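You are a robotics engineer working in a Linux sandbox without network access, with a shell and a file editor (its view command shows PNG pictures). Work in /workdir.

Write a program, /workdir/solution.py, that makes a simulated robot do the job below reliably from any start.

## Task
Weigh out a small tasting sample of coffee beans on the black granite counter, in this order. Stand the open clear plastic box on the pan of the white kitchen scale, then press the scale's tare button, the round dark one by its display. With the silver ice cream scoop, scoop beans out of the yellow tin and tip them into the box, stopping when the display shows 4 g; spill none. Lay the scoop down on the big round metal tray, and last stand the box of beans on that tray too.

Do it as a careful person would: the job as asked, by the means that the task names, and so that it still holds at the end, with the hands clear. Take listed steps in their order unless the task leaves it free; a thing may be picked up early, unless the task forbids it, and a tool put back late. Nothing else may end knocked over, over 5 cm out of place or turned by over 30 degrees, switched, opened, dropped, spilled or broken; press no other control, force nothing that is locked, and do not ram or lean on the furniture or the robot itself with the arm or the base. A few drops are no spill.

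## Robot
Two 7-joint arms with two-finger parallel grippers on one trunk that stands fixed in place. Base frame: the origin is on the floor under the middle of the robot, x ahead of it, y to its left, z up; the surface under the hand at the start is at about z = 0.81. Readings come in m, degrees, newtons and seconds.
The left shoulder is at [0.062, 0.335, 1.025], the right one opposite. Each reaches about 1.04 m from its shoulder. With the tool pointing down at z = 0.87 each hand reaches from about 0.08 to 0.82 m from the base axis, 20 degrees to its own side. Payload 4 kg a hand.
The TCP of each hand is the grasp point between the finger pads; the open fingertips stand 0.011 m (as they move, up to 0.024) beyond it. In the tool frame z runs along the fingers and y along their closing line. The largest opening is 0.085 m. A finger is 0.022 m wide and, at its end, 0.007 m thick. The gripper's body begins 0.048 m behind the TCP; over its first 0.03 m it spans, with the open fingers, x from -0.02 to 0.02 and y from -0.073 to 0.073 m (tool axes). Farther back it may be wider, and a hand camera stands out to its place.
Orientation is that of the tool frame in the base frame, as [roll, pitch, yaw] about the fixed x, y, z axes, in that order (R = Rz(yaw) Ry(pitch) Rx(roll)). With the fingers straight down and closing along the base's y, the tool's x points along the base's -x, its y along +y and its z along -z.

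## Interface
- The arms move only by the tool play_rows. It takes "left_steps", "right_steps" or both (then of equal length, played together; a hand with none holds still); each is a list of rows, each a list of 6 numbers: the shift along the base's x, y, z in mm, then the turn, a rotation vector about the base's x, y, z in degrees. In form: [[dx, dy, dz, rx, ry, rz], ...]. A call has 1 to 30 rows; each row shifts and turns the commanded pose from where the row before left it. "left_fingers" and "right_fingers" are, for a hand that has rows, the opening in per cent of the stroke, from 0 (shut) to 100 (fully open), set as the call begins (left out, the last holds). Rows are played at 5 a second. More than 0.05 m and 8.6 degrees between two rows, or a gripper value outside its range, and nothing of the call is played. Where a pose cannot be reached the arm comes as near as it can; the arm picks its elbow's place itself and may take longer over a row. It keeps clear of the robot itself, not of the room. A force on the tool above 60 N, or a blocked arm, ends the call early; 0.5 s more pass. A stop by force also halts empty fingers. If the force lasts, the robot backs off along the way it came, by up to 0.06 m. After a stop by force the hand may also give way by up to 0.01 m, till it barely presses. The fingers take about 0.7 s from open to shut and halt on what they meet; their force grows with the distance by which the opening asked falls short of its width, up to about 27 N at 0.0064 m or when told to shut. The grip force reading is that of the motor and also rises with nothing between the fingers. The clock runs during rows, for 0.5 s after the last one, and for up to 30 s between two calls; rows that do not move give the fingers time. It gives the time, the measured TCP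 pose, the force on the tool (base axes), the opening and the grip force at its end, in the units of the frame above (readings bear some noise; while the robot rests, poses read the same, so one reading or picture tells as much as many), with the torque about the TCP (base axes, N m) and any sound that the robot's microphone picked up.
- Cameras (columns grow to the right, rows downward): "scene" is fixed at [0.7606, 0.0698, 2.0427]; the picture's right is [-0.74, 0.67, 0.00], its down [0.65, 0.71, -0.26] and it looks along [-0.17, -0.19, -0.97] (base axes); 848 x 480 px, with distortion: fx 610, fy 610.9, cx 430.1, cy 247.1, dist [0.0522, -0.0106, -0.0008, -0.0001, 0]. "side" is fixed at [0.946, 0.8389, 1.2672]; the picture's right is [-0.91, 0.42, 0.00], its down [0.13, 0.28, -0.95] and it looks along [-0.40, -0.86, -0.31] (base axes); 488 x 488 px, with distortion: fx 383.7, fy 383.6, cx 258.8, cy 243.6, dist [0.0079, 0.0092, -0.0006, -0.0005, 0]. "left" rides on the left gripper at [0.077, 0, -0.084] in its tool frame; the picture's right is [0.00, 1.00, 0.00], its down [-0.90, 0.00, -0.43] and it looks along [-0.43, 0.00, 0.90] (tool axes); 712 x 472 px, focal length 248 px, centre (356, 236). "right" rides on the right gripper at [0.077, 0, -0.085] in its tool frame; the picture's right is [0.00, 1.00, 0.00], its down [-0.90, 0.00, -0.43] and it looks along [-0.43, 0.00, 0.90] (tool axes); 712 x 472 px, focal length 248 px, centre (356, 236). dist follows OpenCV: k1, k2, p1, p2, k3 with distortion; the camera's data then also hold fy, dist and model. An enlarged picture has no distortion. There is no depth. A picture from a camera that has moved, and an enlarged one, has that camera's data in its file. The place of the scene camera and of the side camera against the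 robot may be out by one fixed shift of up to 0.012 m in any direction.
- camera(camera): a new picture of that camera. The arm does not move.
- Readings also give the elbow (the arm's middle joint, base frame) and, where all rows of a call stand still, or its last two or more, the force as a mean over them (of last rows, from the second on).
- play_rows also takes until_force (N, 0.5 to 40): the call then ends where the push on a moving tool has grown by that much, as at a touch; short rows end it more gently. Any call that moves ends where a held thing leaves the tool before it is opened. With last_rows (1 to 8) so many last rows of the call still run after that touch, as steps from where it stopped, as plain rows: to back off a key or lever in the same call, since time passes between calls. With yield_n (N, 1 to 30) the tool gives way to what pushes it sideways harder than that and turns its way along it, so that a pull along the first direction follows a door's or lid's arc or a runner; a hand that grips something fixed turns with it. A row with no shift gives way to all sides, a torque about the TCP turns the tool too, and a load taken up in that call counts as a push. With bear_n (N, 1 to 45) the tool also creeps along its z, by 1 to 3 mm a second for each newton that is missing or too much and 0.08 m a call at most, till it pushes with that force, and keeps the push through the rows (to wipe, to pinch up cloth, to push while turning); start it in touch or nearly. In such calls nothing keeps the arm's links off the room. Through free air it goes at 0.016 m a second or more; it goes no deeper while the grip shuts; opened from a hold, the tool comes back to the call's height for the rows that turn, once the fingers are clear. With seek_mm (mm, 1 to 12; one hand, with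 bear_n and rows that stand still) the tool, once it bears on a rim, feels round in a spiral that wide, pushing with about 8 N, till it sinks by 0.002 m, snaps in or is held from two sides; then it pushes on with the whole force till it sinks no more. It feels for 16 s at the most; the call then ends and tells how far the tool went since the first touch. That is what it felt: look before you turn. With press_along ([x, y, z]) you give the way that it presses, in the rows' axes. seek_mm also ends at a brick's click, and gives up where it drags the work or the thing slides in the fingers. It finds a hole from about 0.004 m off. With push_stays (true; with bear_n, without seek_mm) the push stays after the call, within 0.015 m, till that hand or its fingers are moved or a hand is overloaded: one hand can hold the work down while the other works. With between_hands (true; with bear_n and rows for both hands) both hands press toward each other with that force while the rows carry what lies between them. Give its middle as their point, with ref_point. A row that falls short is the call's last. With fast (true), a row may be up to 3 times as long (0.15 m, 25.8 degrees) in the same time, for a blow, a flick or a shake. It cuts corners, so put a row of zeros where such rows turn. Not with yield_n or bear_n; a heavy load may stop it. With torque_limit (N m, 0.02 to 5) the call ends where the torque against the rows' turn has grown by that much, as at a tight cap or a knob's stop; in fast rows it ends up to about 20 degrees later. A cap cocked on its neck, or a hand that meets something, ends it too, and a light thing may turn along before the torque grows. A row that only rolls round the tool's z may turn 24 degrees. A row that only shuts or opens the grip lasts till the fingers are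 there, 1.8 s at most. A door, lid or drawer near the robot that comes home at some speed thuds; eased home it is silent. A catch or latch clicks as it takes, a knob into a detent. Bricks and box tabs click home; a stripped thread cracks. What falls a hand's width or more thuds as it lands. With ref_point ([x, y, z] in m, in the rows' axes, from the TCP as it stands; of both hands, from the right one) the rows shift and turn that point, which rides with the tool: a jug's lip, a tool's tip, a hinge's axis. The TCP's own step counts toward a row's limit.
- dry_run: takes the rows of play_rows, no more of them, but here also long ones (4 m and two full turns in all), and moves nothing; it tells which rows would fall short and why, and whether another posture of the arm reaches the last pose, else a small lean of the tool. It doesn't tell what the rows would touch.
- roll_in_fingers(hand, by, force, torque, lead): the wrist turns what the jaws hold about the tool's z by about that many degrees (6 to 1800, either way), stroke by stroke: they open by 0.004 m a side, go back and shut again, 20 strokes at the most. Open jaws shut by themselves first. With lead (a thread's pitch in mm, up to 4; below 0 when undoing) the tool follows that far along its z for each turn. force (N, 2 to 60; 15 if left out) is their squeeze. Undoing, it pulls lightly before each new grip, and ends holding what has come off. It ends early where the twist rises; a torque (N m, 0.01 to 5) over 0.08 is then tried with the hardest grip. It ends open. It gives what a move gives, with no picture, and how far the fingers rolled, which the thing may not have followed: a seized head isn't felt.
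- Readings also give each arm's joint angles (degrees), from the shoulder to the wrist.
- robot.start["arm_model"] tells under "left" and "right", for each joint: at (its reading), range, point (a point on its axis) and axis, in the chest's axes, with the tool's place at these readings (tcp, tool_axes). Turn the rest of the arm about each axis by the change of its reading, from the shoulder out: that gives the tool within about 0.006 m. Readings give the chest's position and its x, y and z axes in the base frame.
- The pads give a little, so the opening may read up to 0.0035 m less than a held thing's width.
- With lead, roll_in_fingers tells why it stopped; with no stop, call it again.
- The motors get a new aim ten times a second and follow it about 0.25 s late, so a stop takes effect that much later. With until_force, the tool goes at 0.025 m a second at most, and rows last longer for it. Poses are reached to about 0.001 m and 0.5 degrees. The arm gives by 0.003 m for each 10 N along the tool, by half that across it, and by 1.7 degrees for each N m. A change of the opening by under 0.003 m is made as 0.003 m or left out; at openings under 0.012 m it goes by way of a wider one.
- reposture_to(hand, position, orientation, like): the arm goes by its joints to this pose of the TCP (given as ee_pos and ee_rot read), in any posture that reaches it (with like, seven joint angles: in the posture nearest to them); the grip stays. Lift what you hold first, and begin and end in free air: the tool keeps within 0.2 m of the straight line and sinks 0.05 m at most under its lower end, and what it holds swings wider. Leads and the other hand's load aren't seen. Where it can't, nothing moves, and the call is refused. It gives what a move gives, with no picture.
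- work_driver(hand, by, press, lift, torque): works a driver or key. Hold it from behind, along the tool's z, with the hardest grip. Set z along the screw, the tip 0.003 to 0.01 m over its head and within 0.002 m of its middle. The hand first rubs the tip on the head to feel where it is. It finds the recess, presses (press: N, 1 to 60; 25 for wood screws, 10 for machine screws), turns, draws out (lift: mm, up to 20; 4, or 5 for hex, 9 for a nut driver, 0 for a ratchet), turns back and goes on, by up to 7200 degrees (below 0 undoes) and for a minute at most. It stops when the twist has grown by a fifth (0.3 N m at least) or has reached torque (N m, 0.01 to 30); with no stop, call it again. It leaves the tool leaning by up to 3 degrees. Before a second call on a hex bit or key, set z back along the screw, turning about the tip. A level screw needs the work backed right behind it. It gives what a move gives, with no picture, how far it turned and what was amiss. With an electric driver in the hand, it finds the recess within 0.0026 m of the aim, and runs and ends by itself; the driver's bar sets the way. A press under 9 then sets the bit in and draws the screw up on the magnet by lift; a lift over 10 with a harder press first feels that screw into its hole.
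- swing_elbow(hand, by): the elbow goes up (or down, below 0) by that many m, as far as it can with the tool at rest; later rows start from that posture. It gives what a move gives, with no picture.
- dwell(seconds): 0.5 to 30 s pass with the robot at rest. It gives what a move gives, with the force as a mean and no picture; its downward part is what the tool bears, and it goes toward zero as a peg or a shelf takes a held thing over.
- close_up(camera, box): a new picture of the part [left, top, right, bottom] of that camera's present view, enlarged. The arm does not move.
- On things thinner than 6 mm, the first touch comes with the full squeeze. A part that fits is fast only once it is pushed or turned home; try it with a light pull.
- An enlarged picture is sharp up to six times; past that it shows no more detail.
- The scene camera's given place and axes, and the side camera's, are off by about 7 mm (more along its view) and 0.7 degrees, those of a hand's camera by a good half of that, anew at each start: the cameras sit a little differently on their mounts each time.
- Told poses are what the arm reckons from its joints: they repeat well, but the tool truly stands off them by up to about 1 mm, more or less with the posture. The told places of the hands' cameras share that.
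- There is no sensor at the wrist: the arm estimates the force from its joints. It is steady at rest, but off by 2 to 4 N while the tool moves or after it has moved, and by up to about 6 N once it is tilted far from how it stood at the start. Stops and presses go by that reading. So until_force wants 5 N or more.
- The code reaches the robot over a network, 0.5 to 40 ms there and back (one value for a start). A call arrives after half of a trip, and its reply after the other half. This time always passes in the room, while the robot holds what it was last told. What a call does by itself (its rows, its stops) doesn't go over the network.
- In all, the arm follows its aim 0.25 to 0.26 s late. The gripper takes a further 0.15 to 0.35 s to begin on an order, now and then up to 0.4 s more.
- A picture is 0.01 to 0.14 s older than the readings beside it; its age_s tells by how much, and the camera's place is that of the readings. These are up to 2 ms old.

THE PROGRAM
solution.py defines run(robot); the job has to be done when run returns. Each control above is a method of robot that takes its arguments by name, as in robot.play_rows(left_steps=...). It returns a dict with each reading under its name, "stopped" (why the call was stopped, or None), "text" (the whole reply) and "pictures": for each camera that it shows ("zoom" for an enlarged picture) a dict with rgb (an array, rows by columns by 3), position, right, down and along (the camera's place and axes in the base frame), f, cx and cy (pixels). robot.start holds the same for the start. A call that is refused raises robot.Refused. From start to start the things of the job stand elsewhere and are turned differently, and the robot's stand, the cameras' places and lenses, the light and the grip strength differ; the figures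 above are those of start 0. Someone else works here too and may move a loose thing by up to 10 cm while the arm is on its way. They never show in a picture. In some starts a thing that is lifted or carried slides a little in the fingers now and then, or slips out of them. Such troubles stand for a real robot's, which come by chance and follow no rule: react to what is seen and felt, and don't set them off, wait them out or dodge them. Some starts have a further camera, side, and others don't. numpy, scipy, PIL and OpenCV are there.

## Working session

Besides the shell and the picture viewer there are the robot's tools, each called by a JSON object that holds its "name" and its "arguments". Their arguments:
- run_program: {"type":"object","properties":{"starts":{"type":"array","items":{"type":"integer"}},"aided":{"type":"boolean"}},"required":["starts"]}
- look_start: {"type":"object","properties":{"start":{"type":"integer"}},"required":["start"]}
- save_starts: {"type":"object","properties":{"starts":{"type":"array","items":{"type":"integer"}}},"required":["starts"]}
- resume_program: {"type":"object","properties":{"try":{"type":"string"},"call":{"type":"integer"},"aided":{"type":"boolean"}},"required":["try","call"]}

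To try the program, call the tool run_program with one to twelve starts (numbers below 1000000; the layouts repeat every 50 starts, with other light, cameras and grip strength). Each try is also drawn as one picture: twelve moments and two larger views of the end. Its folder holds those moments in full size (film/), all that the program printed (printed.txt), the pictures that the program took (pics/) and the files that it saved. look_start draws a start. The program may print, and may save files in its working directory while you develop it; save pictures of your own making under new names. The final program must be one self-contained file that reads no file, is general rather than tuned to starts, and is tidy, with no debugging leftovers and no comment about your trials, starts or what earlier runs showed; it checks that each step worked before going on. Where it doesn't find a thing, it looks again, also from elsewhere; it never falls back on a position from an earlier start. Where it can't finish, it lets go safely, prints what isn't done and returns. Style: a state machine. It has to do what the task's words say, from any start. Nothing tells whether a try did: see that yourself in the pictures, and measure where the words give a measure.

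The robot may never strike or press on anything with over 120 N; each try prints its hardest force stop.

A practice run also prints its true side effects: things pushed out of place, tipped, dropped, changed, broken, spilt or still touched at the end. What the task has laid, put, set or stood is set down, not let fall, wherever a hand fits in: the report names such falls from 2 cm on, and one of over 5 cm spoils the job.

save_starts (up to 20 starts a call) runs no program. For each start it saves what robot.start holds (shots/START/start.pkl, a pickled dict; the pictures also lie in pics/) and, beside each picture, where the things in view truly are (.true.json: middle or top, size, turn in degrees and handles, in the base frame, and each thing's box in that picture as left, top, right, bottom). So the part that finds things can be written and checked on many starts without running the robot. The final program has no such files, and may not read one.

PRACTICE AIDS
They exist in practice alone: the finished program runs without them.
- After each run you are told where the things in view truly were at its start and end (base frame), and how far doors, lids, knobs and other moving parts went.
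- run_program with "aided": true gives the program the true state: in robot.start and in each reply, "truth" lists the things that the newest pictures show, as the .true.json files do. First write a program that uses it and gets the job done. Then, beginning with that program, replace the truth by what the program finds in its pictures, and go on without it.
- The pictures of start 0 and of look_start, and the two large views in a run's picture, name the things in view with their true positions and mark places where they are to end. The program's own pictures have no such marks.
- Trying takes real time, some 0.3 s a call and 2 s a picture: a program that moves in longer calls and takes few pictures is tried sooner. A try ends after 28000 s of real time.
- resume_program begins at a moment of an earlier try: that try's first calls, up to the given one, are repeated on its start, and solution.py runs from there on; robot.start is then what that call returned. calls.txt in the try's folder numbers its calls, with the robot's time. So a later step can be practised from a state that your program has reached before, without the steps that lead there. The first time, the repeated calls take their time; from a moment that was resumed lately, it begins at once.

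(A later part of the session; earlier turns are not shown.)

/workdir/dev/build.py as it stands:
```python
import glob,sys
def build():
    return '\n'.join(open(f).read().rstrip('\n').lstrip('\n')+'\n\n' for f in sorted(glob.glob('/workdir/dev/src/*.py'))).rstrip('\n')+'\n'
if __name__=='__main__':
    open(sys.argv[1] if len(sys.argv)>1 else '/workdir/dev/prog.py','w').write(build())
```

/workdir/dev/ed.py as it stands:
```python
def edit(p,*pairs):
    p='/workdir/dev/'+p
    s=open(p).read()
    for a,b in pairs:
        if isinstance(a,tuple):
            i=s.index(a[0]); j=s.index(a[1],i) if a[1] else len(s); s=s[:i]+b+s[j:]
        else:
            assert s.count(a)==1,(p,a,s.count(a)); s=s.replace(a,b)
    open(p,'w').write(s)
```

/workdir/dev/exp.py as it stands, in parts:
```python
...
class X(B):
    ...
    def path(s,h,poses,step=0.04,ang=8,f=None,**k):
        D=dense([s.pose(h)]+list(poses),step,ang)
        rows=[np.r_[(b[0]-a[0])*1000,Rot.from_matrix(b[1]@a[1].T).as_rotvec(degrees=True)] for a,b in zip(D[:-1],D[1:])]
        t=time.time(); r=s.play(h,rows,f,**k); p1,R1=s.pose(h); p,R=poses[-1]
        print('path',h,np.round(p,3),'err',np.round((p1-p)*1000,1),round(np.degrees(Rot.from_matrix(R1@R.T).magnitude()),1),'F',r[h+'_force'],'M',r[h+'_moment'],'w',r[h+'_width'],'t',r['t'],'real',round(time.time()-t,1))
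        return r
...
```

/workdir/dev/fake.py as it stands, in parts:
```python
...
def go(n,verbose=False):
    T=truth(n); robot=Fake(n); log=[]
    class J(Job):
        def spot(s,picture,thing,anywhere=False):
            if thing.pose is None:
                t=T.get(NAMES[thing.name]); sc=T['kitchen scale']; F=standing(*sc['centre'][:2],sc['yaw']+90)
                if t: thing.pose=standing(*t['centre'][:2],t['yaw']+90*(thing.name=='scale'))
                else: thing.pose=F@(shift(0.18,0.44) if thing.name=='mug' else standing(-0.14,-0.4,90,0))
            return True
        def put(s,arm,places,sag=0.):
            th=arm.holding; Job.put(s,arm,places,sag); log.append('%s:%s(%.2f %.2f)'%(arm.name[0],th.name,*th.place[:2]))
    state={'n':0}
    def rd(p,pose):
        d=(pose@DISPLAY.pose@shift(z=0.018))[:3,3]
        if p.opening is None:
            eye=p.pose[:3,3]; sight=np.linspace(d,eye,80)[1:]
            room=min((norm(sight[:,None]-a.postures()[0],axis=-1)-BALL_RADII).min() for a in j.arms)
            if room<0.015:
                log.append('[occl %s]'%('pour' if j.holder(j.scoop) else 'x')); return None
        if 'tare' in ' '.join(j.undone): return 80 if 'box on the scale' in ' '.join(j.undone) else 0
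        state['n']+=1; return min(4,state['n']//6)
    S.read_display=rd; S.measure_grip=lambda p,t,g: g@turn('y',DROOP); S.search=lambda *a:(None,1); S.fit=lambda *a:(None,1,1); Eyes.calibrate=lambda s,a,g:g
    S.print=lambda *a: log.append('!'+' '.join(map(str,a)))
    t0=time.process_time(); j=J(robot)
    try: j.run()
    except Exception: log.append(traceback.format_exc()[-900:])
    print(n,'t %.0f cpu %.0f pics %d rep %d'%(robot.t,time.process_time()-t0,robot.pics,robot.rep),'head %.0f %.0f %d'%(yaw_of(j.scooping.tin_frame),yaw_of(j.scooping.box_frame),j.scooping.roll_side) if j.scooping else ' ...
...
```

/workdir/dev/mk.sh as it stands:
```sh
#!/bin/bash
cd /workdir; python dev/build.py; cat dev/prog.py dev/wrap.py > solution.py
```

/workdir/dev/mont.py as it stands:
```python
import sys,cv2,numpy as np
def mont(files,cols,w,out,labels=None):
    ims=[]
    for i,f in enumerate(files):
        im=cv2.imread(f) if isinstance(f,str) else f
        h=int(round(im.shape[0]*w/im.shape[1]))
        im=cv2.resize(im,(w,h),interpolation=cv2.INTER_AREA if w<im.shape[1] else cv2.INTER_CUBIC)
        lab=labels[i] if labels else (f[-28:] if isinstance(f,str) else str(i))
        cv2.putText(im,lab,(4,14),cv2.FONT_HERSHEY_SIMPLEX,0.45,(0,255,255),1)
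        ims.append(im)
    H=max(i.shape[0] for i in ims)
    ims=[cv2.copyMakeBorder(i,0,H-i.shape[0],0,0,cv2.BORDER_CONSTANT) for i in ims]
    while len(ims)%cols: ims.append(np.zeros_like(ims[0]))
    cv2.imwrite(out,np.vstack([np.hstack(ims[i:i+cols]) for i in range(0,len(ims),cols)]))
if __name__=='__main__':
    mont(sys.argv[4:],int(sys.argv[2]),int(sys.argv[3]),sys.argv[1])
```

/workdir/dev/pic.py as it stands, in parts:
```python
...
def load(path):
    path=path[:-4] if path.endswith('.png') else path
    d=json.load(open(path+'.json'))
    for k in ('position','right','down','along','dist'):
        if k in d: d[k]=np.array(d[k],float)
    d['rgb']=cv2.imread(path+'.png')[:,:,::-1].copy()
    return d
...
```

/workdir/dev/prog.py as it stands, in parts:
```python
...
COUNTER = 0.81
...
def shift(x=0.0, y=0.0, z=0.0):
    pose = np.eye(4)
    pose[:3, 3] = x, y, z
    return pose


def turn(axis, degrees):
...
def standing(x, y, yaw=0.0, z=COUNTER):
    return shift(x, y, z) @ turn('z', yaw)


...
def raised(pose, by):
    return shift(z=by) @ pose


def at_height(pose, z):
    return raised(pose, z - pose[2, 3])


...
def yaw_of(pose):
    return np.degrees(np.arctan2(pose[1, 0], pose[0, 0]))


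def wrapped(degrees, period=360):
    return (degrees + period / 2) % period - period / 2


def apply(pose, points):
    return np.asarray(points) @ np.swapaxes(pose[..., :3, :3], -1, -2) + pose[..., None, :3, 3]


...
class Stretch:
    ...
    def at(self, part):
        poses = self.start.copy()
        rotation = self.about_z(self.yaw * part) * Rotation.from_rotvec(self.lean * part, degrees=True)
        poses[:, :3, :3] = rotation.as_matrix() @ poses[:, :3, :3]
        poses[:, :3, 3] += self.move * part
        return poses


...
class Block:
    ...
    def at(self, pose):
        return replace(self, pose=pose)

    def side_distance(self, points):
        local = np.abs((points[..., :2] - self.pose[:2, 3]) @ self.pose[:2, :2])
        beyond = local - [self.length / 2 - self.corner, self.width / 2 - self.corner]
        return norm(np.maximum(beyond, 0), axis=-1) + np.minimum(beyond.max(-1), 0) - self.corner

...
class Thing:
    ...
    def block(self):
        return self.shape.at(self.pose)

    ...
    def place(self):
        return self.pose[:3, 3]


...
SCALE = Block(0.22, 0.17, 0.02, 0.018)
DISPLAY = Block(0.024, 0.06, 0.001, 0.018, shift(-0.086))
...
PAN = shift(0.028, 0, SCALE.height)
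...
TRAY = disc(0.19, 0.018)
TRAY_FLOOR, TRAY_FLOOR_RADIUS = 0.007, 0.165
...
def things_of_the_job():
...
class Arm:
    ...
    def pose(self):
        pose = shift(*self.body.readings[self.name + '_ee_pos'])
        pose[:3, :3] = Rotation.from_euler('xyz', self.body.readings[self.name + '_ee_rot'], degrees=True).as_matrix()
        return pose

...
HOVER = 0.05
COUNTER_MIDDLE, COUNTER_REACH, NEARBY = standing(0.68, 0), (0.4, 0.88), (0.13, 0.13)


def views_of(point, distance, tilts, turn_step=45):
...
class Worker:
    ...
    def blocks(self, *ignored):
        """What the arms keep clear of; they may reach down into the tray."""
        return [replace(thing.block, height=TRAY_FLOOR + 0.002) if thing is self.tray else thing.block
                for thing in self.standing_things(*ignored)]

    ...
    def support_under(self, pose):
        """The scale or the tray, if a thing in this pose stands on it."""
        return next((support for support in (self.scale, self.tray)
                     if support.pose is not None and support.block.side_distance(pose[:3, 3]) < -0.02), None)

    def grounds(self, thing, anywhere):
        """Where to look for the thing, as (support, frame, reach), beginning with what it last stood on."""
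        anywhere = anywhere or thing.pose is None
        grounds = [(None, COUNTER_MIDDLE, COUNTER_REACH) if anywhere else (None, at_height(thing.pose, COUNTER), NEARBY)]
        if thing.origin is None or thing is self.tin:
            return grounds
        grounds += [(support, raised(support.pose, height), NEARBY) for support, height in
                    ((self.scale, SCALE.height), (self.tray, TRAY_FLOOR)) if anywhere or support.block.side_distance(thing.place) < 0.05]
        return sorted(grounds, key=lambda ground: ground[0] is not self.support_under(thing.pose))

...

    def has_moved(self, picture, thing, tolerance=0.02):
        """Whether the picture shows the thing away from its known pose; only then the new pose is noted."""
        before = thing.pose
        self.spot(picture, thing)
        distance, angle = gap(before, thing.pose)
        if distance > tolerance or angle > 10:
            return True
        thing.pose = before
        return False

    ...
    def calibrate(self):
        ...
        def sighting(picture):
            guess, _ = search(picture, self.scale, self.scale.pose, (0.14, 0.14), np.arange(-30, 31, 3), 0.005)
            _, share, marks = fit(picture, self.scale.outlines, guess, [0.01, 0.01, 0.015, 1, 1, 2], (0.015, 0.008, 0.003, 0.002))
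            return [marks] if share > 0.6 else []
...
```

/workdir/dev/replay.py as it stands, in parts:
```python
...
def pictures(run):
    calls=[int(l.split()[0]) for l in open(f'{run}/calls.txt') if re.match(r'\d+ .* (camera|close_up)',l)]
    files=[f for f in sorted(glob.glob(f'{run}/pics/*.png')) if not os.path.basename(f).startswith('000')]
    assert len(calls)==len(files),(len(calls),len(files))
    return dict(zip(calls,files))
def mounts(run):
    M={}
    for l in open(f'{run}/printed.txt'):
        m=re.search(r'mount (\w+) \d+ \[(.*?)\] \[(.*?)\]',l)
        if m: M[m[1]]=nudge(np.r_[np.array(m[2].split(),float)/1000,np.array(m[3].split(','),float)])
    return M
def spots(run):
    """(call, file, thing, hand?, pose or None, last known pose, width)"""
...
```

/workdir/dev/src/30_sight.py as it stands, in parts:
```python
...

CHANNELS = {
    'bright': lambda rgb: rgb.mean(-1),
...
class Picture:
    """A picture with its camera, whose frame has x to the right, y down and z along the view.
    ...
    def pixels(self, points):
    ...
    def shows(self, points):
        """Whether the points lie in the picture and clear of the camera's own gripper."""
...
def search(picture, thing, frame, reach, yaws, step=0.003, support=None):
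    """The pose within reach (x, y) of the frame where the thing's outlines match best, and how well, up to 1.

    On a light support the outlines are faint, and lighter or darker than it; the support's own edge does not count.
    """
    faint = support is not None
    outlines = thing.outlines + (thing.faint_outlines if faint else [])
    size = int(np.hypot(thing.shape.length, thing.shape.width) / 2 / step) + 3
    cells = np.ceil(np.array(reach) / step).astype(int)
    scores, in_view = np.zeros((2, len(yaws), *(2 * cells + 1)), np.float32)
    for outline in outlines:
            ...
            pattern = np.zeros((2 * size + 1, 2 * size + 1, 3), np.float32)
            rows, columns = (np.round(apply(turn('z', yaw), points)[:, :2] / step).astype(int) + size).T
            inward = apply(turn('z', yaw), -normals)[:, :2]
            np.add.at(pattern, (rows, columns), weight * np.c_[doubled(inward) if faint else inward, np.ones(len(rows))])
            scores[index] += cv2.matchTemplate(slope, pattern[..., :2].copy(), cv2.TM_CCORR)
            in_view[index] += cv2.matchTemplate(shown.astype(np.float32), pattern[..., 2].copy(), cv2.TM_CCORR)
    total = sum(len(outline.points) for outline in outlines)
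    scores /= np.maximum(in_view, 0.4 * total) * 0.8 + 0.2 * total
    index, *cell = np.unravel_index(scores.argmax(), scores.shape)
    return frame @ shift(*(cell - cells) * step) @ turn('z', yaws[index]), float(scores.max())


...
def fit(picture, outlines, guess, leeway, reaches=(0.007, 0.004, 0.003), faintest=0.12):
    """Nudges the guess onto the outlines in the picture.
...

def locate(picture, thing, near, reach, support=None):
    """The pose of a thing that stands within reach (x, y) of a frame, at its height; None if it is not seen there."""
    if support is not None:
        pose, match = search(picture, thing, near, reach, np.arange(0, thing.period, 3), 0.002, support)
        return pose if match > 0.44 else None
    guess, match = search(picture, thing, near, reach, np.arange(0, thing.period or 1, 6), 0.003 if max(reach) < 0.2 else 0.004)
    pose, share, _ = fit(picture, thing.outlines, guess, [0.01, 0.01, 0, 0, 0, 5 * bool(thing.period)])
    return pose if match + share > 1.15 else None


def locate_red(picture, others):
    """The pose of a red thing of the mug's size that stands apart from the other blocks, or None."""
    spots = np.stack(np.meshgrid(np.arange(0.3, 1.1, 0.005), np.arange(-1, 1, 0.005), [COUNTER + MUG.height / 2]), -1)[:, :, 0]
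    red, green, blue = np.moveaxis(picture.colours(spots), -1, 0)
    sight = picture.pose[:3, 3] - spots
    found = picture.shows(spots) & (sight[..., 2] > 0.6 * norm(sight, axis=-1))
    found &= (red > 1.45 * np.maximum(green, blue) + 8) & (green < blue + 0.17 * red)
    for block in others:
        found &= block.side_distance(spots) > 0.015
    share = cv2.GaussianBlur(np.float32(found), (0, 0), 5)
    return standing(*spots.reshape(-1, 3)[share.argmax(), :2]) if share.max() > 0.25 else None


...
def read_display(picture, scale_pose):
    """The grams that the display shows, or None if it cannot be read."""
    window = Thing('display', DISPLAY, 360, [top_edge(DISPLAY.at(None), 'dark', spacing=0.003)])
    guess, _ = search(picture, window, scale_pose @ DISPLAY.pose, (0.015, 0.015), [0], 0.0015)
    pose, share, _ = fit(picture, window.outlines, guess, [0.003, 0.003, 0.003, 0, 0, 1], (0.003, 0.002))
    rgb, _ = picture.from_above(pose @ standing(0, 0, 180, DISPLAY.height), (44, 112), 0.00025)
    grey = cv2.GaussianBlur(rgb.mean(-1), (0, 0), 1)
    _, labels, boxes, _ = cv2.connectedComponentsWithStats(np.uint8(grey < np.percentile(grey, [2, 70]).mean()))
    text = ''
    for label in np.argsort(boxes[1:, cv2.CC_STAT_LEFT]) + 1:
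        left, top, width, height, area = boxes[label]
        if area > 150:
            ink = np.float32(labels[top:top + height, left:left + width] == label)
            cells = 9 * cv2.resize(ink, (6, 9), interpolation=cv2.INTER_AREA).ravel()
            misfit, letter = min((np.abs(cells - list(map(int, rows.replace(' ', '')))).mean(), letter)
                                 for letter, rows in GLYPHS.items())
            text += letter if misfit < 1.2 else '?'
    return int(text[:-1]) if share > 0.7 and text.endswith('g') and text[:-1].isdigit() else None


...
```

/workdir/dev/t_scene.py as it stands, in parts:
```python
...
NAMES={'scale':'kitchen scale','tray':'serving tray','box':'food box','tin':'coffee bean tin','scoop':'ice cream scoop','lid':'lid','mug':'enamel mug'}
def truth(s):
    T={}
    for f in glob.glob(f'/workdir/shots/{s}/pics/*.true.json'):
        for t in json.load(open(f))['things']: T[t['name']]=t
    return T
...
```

```bash
cd /workdir; cat > /tmp/t.py <<'E'
import sys; sys.path.insert(0,'/workdir/dev')
from replay import *
from mont import mont
things={t.name:t for t in things_of_the_job()}
th=things['scoop']; run='runs/015_start16'; M=mounts(run); P=pictures(run); ims=[]
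for call in (56,62):
    pic=Picture(load(P[call]),0.051,M['right']); near=standing(0.505,0.21,120)
    g,m=search(pic,th,near,(0.02,0.02),np.arange(-6,7,6)); pose,sh,marks=fit(pic,th.outlines,g,[0.01,0.01,0,0,0,5]); print(m,sh,pose[:2,3],yaw_of(pose),marks.sought)
    im=cv2.resize(cv2.imread(P[call]),None,fx=3,fy=3,interpolation=cv2.INTER_CUBIC)
    for o in th.outlines:
        for p,s in zip(pic.pixels(apply(pose,o.points)),pic.shows(apply(pose,o.points))): cv2.circle(im,tuple(np.int32(p*3+1)),2,(0,255,0) if s else (0,0,255),-1)
    for r in marks.rays: cv2.circle(im,tuple(np.int32((pic.centre+pic.focal*r)*3+1)),1,(255,0,255),-1)
    ims.append(im[420:1320,800:1330])
mont(ims,2,530,'/tmp/m.png')
E
python /tmp/t.py; cat dev/t_scene.py
```

```text
0.6883594393730164 0.875 [0.50593912 0.21052074] 120.41352207881687 104
0.689946174621582 0.9326923076923077 [0.50563715 0.210645  ] 120.11165211470959 104
import sys,pickle,json,time,glob
from prog import *
np.set_printoptions(suppress=True,precision=1,linewidth=170)
NAMES={'scale':'kitchen scale','tray':'serving tray','box':'food box','tin':'coffee bean tin','scoop':'ice cream scoop','lid':'lid','mug':'enamel mug'}
def truth(s):
    T={}
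    for f in glob.glob(f'/workdir/shots/{s}/pics/*.true.json'):
        for t in json.load(open(f))['things']: T[t['name']]=t
    return T
if __name__=='__main__':
  for s in map(int,sys.argv[1:]):
    st=pickle.load(open(f'/workdir/shots/{s}/start.pkl','rb')); T=truth(s); pic=Picture(st['pictures']['scene']); t0=time.time(); out=''
    for th in things_of_the_job():
        p,sc=search(pic,th,standing(0.68,0),(0.4,0.85),np.arange(0,th.period or 1,6),0.004)
        p,q,m=fit_standing(pic,th,p)
        t=T.get(NAMES[th.name])
        e=1000*np.linalg.norm(p[:2,3]-t['centre'][:2]) if t else -1
        dy=wrapped(yaw_of(p)-t['yaw']-(90 if th.name=='scale' else 0),th.period) if t and th.period else 0
        out+='%s %.2f %.2f %3.0f %3.0f|'%(th.name,sc,q,e,dy)
    print('%2d'%s,out,'%.1f'%(time.time()-t0))
```

View /tmp/m.png

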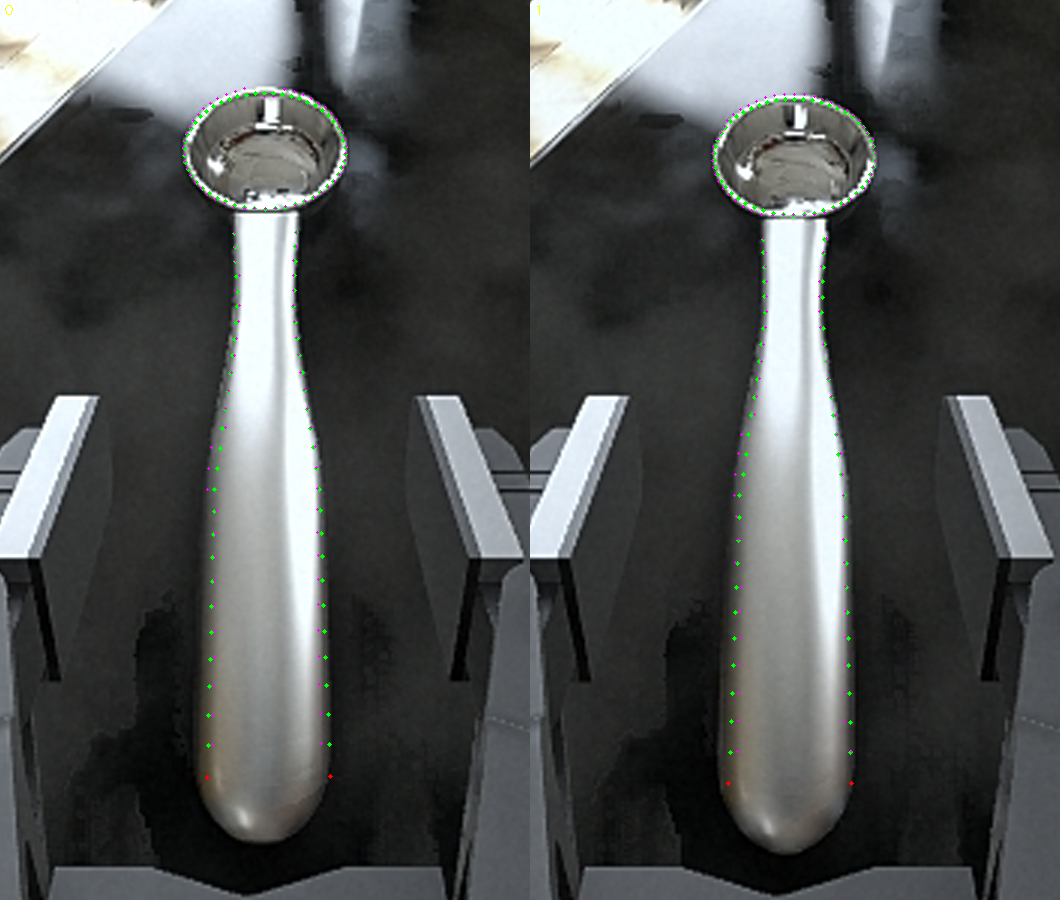

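```bash
cd /workdir/dev; python - <<'E'
from ed import edit
edit('src/30_sight.py',
('''    """The pose within reach (x, y) of the frame where the thing's outlines match best, and how well, up to 1.
''','''    """Yields distinct poses within reach (x, y) of the frame, each with how well the thing's outlines match there, best first.
'''),
('''    index, *cell = np.unravel_index(scores.argmax(), scores.shape)
    return frame @ shift(*(cell - cells) * step) @ turn('z', yaws[index]), float(scores.max())
''','''    offsets = np.moveaxis(np.indices(scores.shape[1:]), 0, -1) * step - cells * step
    for _ in range(4):
        index, *cell = np.unravel_index(scores.argmax(), scores.shape)
        offset = offsets[tuple(cell)]
        yield frame @ shift(*offset) @ turn('z', yaws[index]), float(scores.max())
        alike = np.abs(wrapped(np.subtract(yaws, yaws[index]), thing.period or 360)) < 30
        scores[alike[:, None, None] & (norm(offsets - offset, axis=-1) < 0.04)] = 0
'''),
(("def locate(picture","def locate_red("),'''def locate(picture, thing, near, reach):
    """The pose of a thing that stands on the counter within reach (x, y) of a frame; None if it is not seen there."""
    best, found = 1.15, None
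    for guess, match in search(picture, thing, near, reach, np.arange(0, thing.period or 1, 6), 0.003 + 0.001 * (max(reach) > 0.2)):
        if match + 1 > best:
            pose, share, _ = fit(picture, thing.outlines, guess, [0.01, 0.01, 0, 0, 0, 5 * bool(thing.period)])
            if share > 0.5 and match + share > best:
                best, found = match + share, pose
    return found


def locate_on(picture, thing, support, height):
    """The pose of a thing that stands on a light support, or None.  Near its last pose a fainter trace of it counts."""
    for frame, reach, yaws, least in ((support.pose, NEARBY, np.arange(0, thing.period, 3), 0.5),
                                      (thing.pose, (0.012, 0.012), np.arange(-6, 7, 3), 0.4)):
        pose, match = next(search(picture, thing, at_height(frame, COUNTER + height), reach, yaws, 0.002, support))
        if match > least:
            return pose
    return None


'''),
("    guess, _ = search(picture, window, scale_pose @ DISPLAY.pose, (0.015, 0.015), [0], 0.0015)","    guess, _ = next(search(picture, window, scale_pose @ DISPLAY.pose, (0.015, 0.015), [0], 0.0015))"),
("CHANNELS = {","COUNTER_MIDDLE, COUNTER_REACH, NEARBY = standing(0.68, 0), (0.4, 0.88), (0.13, 0.13)\n\nCHANNELS = {"))
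edit('src/60_worker.py',
("COUNTER_MIDDLE, COUNTER_REACH, NEARBY = standing(0.68, 0), (0.4, 0.88), (0.13, 0.13)\n",""),
(("    def grounds(","    def has_moved("),'''    def supports_for(self, thing, anywhere):
        """What the thing may stand on, None being the counter, beginning with what it last stood on."""
        if thing.origin is None or thing is self.tin:
            return [None]
        supports = [support for support in (self.scale, self.tray) if anywhere or support.block.side_distance(thing.place) < 0.05]
        return sorted([None, *supports], key=lambda support: support is not self.support_under(thing.pose))

    def spot(self, picture, thing, anywhere=False):
        """Looks for the thing in the picture, near its last place or anywhere; notes its pose if it is there."""
        for support in self.supports_for(thing, anywhere):
            height = {None: 0.0, self.scale: SCALE.height, self.tray: TRAY_FLOOR}[support]
            if thing is self.mug:
                pose = locate_red(picture, self.blocks(thing))
            elif support:
                pose = locate_on(picture, thing, support.block, height)
            elif anywhere or thing.pose is None:
                pose = locate(picture, thing, COUNTER_MIDDLE, COUNTER_REACH)
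            else:
                pose = locate(picture, thing, at_height(thing.pose, COUNTER), NEARBY)
            if pose is not None and self.support_under(pose) in (support, thing):
                yaw = yaw_of(pose)
                if thing.pose is not None:
                    yaw = yaw_of(thing.pose) + (wrapped(yaw - yaw_of(thing.pose), thing.period) if thing.period else 0)
                thing.pose = standing(*pose[:2, 3], yaw, COUNTER + height)
                return True
        return False

'''),
("            guess, _ = search(picture, self.scale, self.scale.pose, (0.14, 0.14), np.arange(-30, 31, 3), 0.005)","            guess, _ = next(search(picture, self.scale, self.scale.pose, (0.14, 0.14), np.arange(-30, 31, 3), 0.005))"))
E
sed -i 's/S.search=lambda \*a:(None,1)/S.search=lambda *a:iter([(None,1)])/' fake.py; python build.py; cd ..
cat > dev/t_spot.py <<'E'
import sys,time; sys.path.insert(0,'/workdir/dev')
from replay import *
things={t.name:t for t in things_of_the_job()}
def f(p): return 'None' if p is None else '(%.3f %.3f %4.0f)'%(*p[:2,3],yaw_of(p))
for run in sys.argv[1:]:
    M=mounts(run); SS=spots(run); scale=[s[4] for s in SS if s[2]=='scale' and s[4]][-1]; tray=[s[4] for s in SS if s[2]=='tray' and s[4]][-1]
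    for call,file,name,hand,p,last,w in SS:
        cam=file[:-4].split('_')[-1]
        if call<20 or cam=='zoom' or name not in('scoop','box') or not (p or last): continue
        th=things[name]; t0=time.time()
        pic=Picture(load(file),(w if abs(w-0.027)>0.001 else 0) if hand else None,M[cam])
        th.pose=standing(*(p or last)); sup=None
        if call>40 and name=='box' or name=='scoop' and not hand:
            if norm(th.place[:2]-tray[:2])<0.15: sup,h=TRAY.at(standing(*tray)),TRAY_FLOOR
            else: sup,h=SCALE.at(standing(*scale)),0.018; th.pose=standing(*scale)@PAN@turn('z',90)
        if sup is None: out=f(locate(pic,th,th.pose,NEARBY))
        else:
            out=' '.join('%.2f'%m+f(q) for q,m in list(search(pic,th,raised(sup.pose,h),NEARBY,np.arange(0,th.period,3),0.002,sup))[:2])
            q,m=next(search(pic,th,at_height(th.pose,COUNTER+h),(0.012,0.012),np.arange(-6,7,3),0.002,sup)); out+=' near %.2f'%m+f(q)
        print(run[-7:],call,name,cam,out,p,'%.1fs'%(time.time()-t0))
E
cat > dev/t_scene2.py <<'E'
import sys,pickle,time; sys.path.insert(0,'/workdir/dev')
from prog import *
from t_scene import truth,NAMES
for s in map(int,sys.argv[1:]):
    st=pickle.load(open(f'/workdir/shots/{s}/start.pkl','rb')); T=truth(s); pic=Picture(st['pictures']['scene']); t0=time.time(); out=''
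    for th in things_of_the_job()[:-1]:
        p=locate(pic,th,COUNTER_MIDDLE,COUNTER_REACH); t=T.get(NAMES[th.name])
        if p is None: out+=th.name+' NONE|'; continue
        e=1000*np.linalg.norm(p[:2,3]-t['centre'][:2]) if t else -1
        dy=wrapped(yaw_of(p)-t['yaw']-(90 if th.name=='scale' else 0),th.period) if t and th.period else 0
        if e>25 or abs(dy)>5: out+='%s WRONG %3.0f %3.0f|'%(th.name,e,dy)
    print('%2d'%s,out,'%.1f'%(time.time()-t0),end='; ')
E
(OMP_NUM_THREADS=1 python dev/t_spot.py runs/015_start{3,16,19,22} > /tmp/a.txt & OMP_NUM_THREADS=1 python dev/t_scene2.py $(ls shots) > /tmp/b.txt; wait); cat /tmp/a.txt /tmp/b.txt
```

```text
_start3 21 box right (0.410 -0.151  138) (0.41, -0.151, 138.0) 0.2s
_start3 46 scoop left (0.675 0.378  128) (0.674, 0.378, 127.0) 0.5s
_start3 56 scoop left (0.751 0.280   -1) (0.752, 0.28, -0.0) 0.4s
_start3 72 box left 0.46(0.681 0.002   90) 0.41(0.609 -0.028   87) near 0.46(0.681 0.002   90) (0.682, 0.002, -90.0) 0.6s
_start3 120 box left 0.44(0.681 0.002   90) 0.37(0.609 -0.028   87) near 0.43(0.681 0.002   90) None 0.8s
_start3 174 scoop scene 0.61(0.797 -0.383  -60) 0.51(0.765 -0.319  117) near 0.62(0.796 -0.383  -60) (0.796, -0.383, -60.0) 1.2s
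_start3 176 box right 0.67(0.677 0.002   90) 0.46(0.677 -0.048   90) near 0.69(0.677 0.002   90) (0.677, 0.002, -90.0) 0.6s
_start3 186 box scene 0.76(0.881 -0.289   21) 0.44(0.895 -0.331   21) near 0.78(0.882 -0.288 -159) (0.88, -0.289, -159.0) 0.6s
start16 21 box right (0.466 -0.346  153) (0.466, -0.346, 153.0) 0.1s
start16 44 scoop left (0.652 0.387  144) (0.652, 0.387, 144.0) 0.4s
start16 56 scoop right None None 0.4s
start16 59 scoop left (0.505 0.210  120) (0.505, 0.21, 120.0) 0.3s
start16 62 scoop right (0.506 0.211  120) None 0.5s
start16 78 box right 0.46(0.646 -0.144   90) 0.39(0.576 -0.174   87) near 0.46(0.648 -0.144   90) (0.647, -0.142, 87.0) 0.6s
start16 149 box right 0.44(0.648 -0.142   90) 0.36(0.630 -0.188   42) near 0.46(0.648 -0.142   90) None 0.7s
start16 202 scoop scene 0.71(0.788 -0.470   39) 0.56(0.812 -0.410   30) near 0.68(0.788 -0.470   39) (0.788, -0.47, 39.0) 1.1s
start16 204 box right 0.57(0.648 -0.142   87) 0.37(0.644 -0.184   84) near 0.57(0.644 -0.142   90) (0.648, -0.14, 93.0) 0.6s
start16 214 box scene 0.78(0.842 -0.538   39) 0.48(0.772 -0.480   42) near 0.80(0.842 -0.538   39) (0.842, -0.538, 39.0) 0.6s
start19 23 box left (0.904 0.055    2) (0.904, 0.055, 2.0) 0.2s
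start19 56 scoop right (0.744 -0.406    6) (0.744, -0.407, 6.0) 0.5s
start19 72 box right 0.42(0.743 -0.101  -90) 0.34(0.733 -0.109  180) near 0.42(0.743 -0.101  -90) None 0.9s
start19 127 box right 0.40(0.741 -0.101  -90) 0.33(0.649 -0.197 -129) near 0.41(0.741 -0.101  -90) None 0.6s
start19 159 scoop scene 0.61(0.591 0.367   21) 0.61(0.547 0.355 -162) near 0.62(0.591 0.367   21) (0.591, 0.367, 21.0) 1.7s
start19 172 box left 0.68(0.745 -0.103  -90) 0.42(0.787 -0.133  -90) near 0.70(0.745 -0.103  -90) (0.745, -0.103, -90.0) 0.6s
start19 183 box scene 0.76(0.585 0.459   21) 0.37(0.599 0.417   18) near 0.77(0.584 0.461 -159) (0.585, 0.459, -159.0) 0.7s
start22 21 box right (0.389 -0.314   79) (0.389, -0.314, 79.0) 0.3s
start22 52 scoop left (0.588 0.344  -26) (0.588, 0.344, -26.0) 0.5s
start22 63 scoop right (0.507 0.211   -1) (0.506, 0.21, 0.0) 0.5s
start22 79 box right 0.34(0.623 -0.156   93) 0.32(0.611 -0.258   66) near 0.26(0.613 -0.154   93) None 0.6s
start22 127 box right 0.40(0.623 -0.158   93) 0.33(0.443 -0.154   93) near 0.34(0.605 -0.142   90) None 0.6s
start22 185 scoop scene 0.68(0.720 -0.483   42) 0.56(0.732 -0.425   51) near 0.67(0.721 -0.482   42) (0.72, -0.483, 42.0) 1.1s
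start22 196 box right 0.44(0.597 -0.146   90) 0.39(0.451 -0.012  174) near 0.45(0.597 -0.146   90) None 0.6s
start22 198 box right 0.34(0.603 -0.142   90) 0.31(0.625 -0.268  177) near 0.35(0.601 -0.142   90) None 0.6s
start22 200 box scene 0.66(0.601 -0.146   90) 0.45(0.663 -0.136   90) near 0.65(0.601 -0.146   90) (0.599, -0.146, 84.0) 0.6s
start22 202 box right 0.32(0.689 -0.172   84) 0.32(0.443 -0.146   90) near 0.31(0.603 -0.148   87) None 0.6s
start22 212 box scene 0.80(0.772 -0.553   42) 0.49(0.692 -0.467   33) near 0.81(0.773 -0.552   39) (0.772, -0.553, 42.0) 0.8s
 0  6.5;  1  7.3; 10 scoop WRONG 1249 163| 5.7; 11  5.0; 12 scoop NONE|lid NONE| 5.4; 13 lid NONE| 5.3; 14  5.1; 15  5.0; 16  6.5; 17  4.9; 18 scoop WRONG 1403  78| 5.4; 19  5.5;  2 tray WRONG  30   0|box WRONG  27   0|lid WRONG  34  -2| 4.9; 20  5.6; 21  5.0; 22  5.5; 23  5.2; 24  5.2; 25  5.1; 26  4.8; 27  4.8; 28  5.3; 29  5.4;  3  5.4;  4  4.9;  5  5.1;  6 tin NONE| 5.4;  7 box WRONG 906  78| 5.4;  8  5.2;  9  4.6; 
```

```bash
cd /workdir/dev; python - <<'E'
from ed import edit
edit('src/30_sight.py',
(("def locate_on(","def locate_red("),'''def locate_on(picture, thing, support, height):
    """The pose of a thing that stands on a light support, or None.  Near its last pose a fainter trace of it counts."""
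    def best(frame, reach, yaws):
        return next(search(picture, thing, at_height(frame, COUNTER + height), reach, yaws, 0.002, support))
    near, near_match = best(thing.pose, (0.012, 0.012), np.arange(-6, 7, 3))
    far, far_match = best(support.pose, NEARBY, np.arange(0, thing.period, 3))
    if far_match > max(near_match + 0.1, 0.5):
        return far
    return near if near_match > 0.4 else None


'''))
E
python build.py; cd ..; cat > /tmp/t.py <<'E'
import sys,pickle,time,glob; sys.path.insert(0,'/workdir/dev')
from prog import *
from t_scene import truth,NAMES
for s in map(int,sys.argv[1:]):
    st=pickle.load(open(f'/workdir/shots/{s}/start.pkl','rb')); T=truth(s); pic=Picture(st['pictures']['scene']); out=''
    for th in things_of_the_job()[:-1]:
        t=T.get(NAMES[th.name]); tr=None; fa=(0,0)
        for g,m in search(pic,th,COUNTER_MIDDLE,COUNTER_REACH,np.arange(0,th.period or 1,6),0.004):
            p,sh,_=fit(pic,th.outlines,g,[0.01,0.01,0,0,0,5*bool(th.period)])
            if t is None: continue
            if norm(p[:2,3]-t['centre'][:2])<0.04 and (not th.period or abs(wrapped(yaw_of(p)-t['yaw']-90*(th.name=='scale'),th.period))<10): tr=tr or (m,sh)
            elif m+sh>sum(fa): fa=(m,sh,norm(p[:2,3]-t['centre'][:2]))
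        out+='%s %s / %.2f+%.2f%s |'%(th.name[:3],'%.2f+%.2f'%tr if tr else '    -    ',*fa[:2],'n' if len(fa)>2 and fa[2]<0.1 else ' ')
    print('%2d'%s,out)
E
(OMP_NUM_THREADS=1 python /tmp/t.py $(seq 0 14) > /tmp/a.txt & OMP_NUM_THREADS=1 python /tmp/t.py $(seq 15 29) > /tmp/b.txt; wait); cat /tmp/a.txt /tmp/b.txt
```

```text
 0 sca 0.93+0.99 / 0.67+0.64n |tra 0.97+1.00 / 0.30+0.21  |box 0.96+0.92 / 0.65+0.58  |tin 0.84+1.00 / 0.24+0.14  |sco 0.86+0.95 / 0.72+0.41n |lid 0.94+0.98 / 0.54+0.26n |
 1 sca 0.91+0.97 / 0.66+0.64n |tra 0.98+1.00 / 0.29+0.11  |box 0.89+0.99 / 0.65+0.64  |tin 0.82+0.96 / 0.19+0.12n |sco 0.88+0.96 / 0.72+0.31n |lid 0.93+0.66 / 0.58+0.28n |
 2 sca 0.92+0.97 / 0.66+0.62n |tra 0.96+0.68 / 0.27+0.14  |box 0.93+0.88 / 0.71+0.82  |tin 0.67+0.81 / 0.18+0.18  |sco 0.84+0.90 / 0.59+0.56  |lid 0.82+0.89 / 0.50+0.45n |
 3 sca 0.92+0.97 / 0.67+0.64n |tra 0.94+0.73 / 0.28+0.13  |box 0.88+0.98 / 0.65+0.62  |tin 0.82+0.92 / 0.20+0.13  |sco 0.87+0.94 / 0.62+0.32n |lid 0.93+0.89 / 0.47+0.21n |
 4 sca 0.94+0.98 / 0.67+0.64n |tra 0.93+0.79 / 0.26+0.16  |box 0.92+0.84 / 0.67+0.48  |tin 0.72+0.97 / 0.20+0.21  |sco 0.85+0.89 / 0.70+0.46n |lid 0.92+0.83 / 0.49+0.46  |
 5 sca 0.92+0.97 / 0.66+0.64n |tra 0.96+0.76 / 0.28+0.15n |box 0.96+1.00 / 0.65+0.47  |tin 0.57+0.65 / 0.17+0.12  |sco 0.86+0.88 / 0.60+0.26  |lid 0.93+0.76 / 0.53+0.25n |
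 6 sca 0.93+0.88 / 0.67+0.50n |tra 0.82+0.76 / 0.28+0.15  |box 0.93+0.85 / 0.65+0.47  |tin 0.43+0.70 / 0.20+0.15  |sco 0.84+0.95 / 0.62+0.32n |lid 0.94+0.55 / 0.51+0.24n |
 7 sca 0.92+0.98 / 0.67+0.58n |tra 0.93+0.80 / 0.27+0.28  |box 0.76+0.58 / 0.64+0.47  |tin 0.72+0.90 / 0.18+0.15  |sco 0.86+0.90 / 0.67+0.41n |lid 0.95+1.00 / 0.45+0.20n |
 8 sca 0.93+0.86 / 0.66+0.55n |tra 0.74+0.57 / 0.26+0.18  |box 0.94+0.72 / 0.64+0.47  |tin 0.80+0.99 / 0.21+0.43  |sco 0.85+0.91 / 0.60+0.46  |lid 0.89+0.56 / 0.53+0.29n |
 9 sca 0.92+0.93 / 0.67+0.64n |tra 0.97+0.92 / 0.25+0.13  |box 0.95+0.97 / 0.65+0.45  |tin 0.81+0.99 / 0.15+0.13n |sco 0.86+0.92 / 0.67+0.38  |lid 0.87+0.88 / 0.53+0.27n |
10 sca 0.91+0.98 / 0.66+0.64n |tra 0.83+0.88 / 0.26+0.14  |box 0.93+0.95 / 0.75+0.62  |tin 0.77+0.91 / 0.22+0.28  |sco     -     / 0.67+0.34  |lid 0.92+0.76 / 0.56+0.26n |
11 sca 0.92+0.97 / 0.66+0.64n |tra 0.96+0.87 / 0.30+0.31  |box 0.95+0.73 / 0.65+0.47  |tin 0.90+0.98 / 0.19+0.12  |sco 0.85+0.91 / 0.58+0.36n |lid 0.93+0.93 / 0.49+0.25n |
12 sca 0.93+0.97 / 0.67+0.64n |tra 0.88+0.62 / 0.26+0.10  |box 0.92+0.72 / 0.65+0.37  |tin 0.80+0.97 / 0.19+0.14n |sco     -     / 0.66+0.48  |lid 0.73+0.49 / 0.43+0.41  |
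13 sca 0.72+0.76 / 0.53+0.51n |tra 0.90+0.73 / 0.35+0.19  |box 0.96+1.00 / 0.66+0.46  |tin 0.73+0.91 / 0.16+0.19  |sco 0.85+0.90 / 0.74+0.39n |lid     -     / 0.35+0.28  |
14 sca 0.91+0.85 / 0.66+0.51n |tra 0.87+0.61 / 0.35+0.16  |box 0.82+0.54 / 0.65+0.47  |tin 0.58+0.78 / 0.19+0.21  |sco 0.78+0.72 / 0.72+0.34  |lid 0.87+0.66 / 0.57+0.29n |
15 sca 0.92+0.99 / 0.67+0.64n |tra 0.92+0.71 / 0.27+0.12  |box 0.88+0.90 / 0.73+0.36  |tin 0.77+0.98 / 0.16+0.21  |sco 0.84+0.92 / 0.69+0.32  |lid 0.90+0.73 / 0.54+0.34n |
16 sca 0.92+0.98 / 0.67+0.64n |tra 0.95+0.76 / 0.27+0.11  |box 0.87+0.98 / 0.65+0.48  |tin 0.64+0.94 / 0.17+0.24  |sco 0.89+0.95 / 0.72+0.34n |lid 0.92+0.56 / 0.53+0.26n |
17 sca 0.93+0.99 / 0.66+0.64n |tra 0.97+0.98 / 0.26+0.13  |box 0.93+0.75 / 0.64+0.47  |tin 0.73+0.96 / 0.16+0.23  |sco 0.89+0.90 / 0.71+0.39n |lid 0.94+0.93 / 0.49+0.20n |
18 sca 0.92+0.99 / 0.67+0.64n |tra 0.94+0.78 / 0.30+0.13  |box 0.95+0.99 / 0.68+0.37  |tin 0.71+0.99 / 0.22+0.13  |sco 0.72+0.47 / 0.68+0.51  |lid 0.92+0.77 / 0.54+0.30n |
19 sca 0.92+0.98 / 0.65+0.64n |tra 0.98+0.97 / 0.38+0.25  |box 0.95+1.00 / 0.74+0.40  |tin 0.87+0.96 / 0.25+0.24  |sco 0.87+0.94 / 0.66+0.47n |lid     -     / 0.00+0.00  |
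20 sca 0.93+0.99 / 0.67+0.64n |tra 0.89+0.72 / 0.31+0.19  |box 0.95+0.98 / 0.66+0.47  |tin 0.86+0.99 / 0.23+0.20n |sco 0.86+0.94 / 0.65+0.35n |lid 0.92+0.58 / 0.52+0.26n |
21 sca 0.92+0.97 / 0.66+0.64n |tra 0.97+1.00 / 0.31+0.22  |box 0.97+1.00 / 0.65+0.60  |tin 0.87+0.98 / 0.19+0.21  |sco 0.86+0.93 / 0.60+0.40n |lid 0.95+1.00 / 0.48+0.21n |
22 sca 0.93+0.99 / 0.67+0.64n |tra 0.90+0.61 / 0.28+0.24  |box 0.90+0.96 / 0.75+0.30  |tin 0.79+0.99 / 0.24+0.33  |sco 0.88+0.95 / 0.61+0.67  |lid 0.90+0.58 / 0.54+0.23n |
23 sca 0.92+0.92 / 0.67+0.55n |tra 0.93+0.71 / 0.29+0.16  |box 0.93+0.97 / 0.65+0.47  |tin 0.62+0.87 / 0.23+0.12  |sco 0.85+0.94 / 0.72+0.50n |lid 0.93+0.59 / 0.51+0.29n |
24 sca 0.92+0.99 / 0.67+0.64n |tra 0.94+0.76 / 0.26+0.10  |box 0.94+0.99 / 0.66+0.47  |tin 0.75+0.92 / 0.22+0.15  |sco 0.87+0.93 / 0.69+0.52  |lid 0.92+0.68 / 0.55+0.27n |
25 sca 0.92+0.98 / 0.67+0.64n |tra 0.78+0.82 / 0.34+0.19  |box 0.96+0.67 / 0.66+0.22  |tin 0.54+0.68 / 0.21+0.25  |sco 0.86+0.69 / 0.76+0.35n |lid 0.93+0.74 / 0.51+0.24n |
26 sca 0.93+0.97 / 0.67+0.64n |tra 0.97+0.99 / 0.30+0.14  |box 0.96+1.00 / 0.74+0.25  |tin 0.76+0.97 / 0.19+0.16n |sco 0.86+0.85 / 0.70+0.48n |lid 0.86+0.88 / 0.62+0.36n |
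27 sca 0.92+0.96 / 0.67+0.64n |tra 0.87+0.94 / 0.30+0.20  |box 0.95+1.00 / 0.72+0.57  |tin 0.64+0.81 / 0.24+0.29  |sco 0.88+0.92 / 0.72+0.52n |lid 0.92+1.00 / 0.50+0.26n |
28 sca 0.82+0.88 / 0.58+0.56n |tra 0.96+1.00 / 0.31+0.14  |box 0.92+0.98 / 0.65+0.48  |tin 0.91+0.94 / 0.18+0.09  |sco 0.89+0.96 / 0.58+0.64  |lid 0.92+0.58 / 0.51+0.27n |
29 sca 0.92+0.97 / 0.67+0.64n |tra 0.86+0.65 / 0.27+0.14  |box 0.88+0.98 / 0.68+0.38  |tin 0.79+0.93 / 0.21+0.13  |sco 0.84+0.91 / 0.69+0.39n |lid 0.91+0.56 / 0.54+0.27n |
```

```bash
cd /workdir; dev/mk.sh; OMP_NUM_THREADS=1 python dev/fake.py 7 | cut -c1-200; cat > dev/log.sh <<'E'
#!/bin/bash
# compact log of a run
grep -v "  go \|fingers\|mount\|the force on the tool changed" $1/printed.txt | cut -c1-150 | awk '/  display/{s=s" "$4":"$5; d=1; next} {if(d){print "   DISPLAY" s; s=""; d=0}; print}' | sed 's/hand:/h/g; s/scene:/s/g'
E
chmod +x dev/log.sh
```

```text
7 t 278 cpu 10 pics 71 rep 1 head -45 -50 1 l:box(0.70 0.10) [occl x] l:tin(0.61 0.42) l:scoop(0.54 0.25) [occl pour] l:scoop(0.80 -0.35) l:tin(0.90 0.31) r:box(0.92 -0.29) !Done.
```

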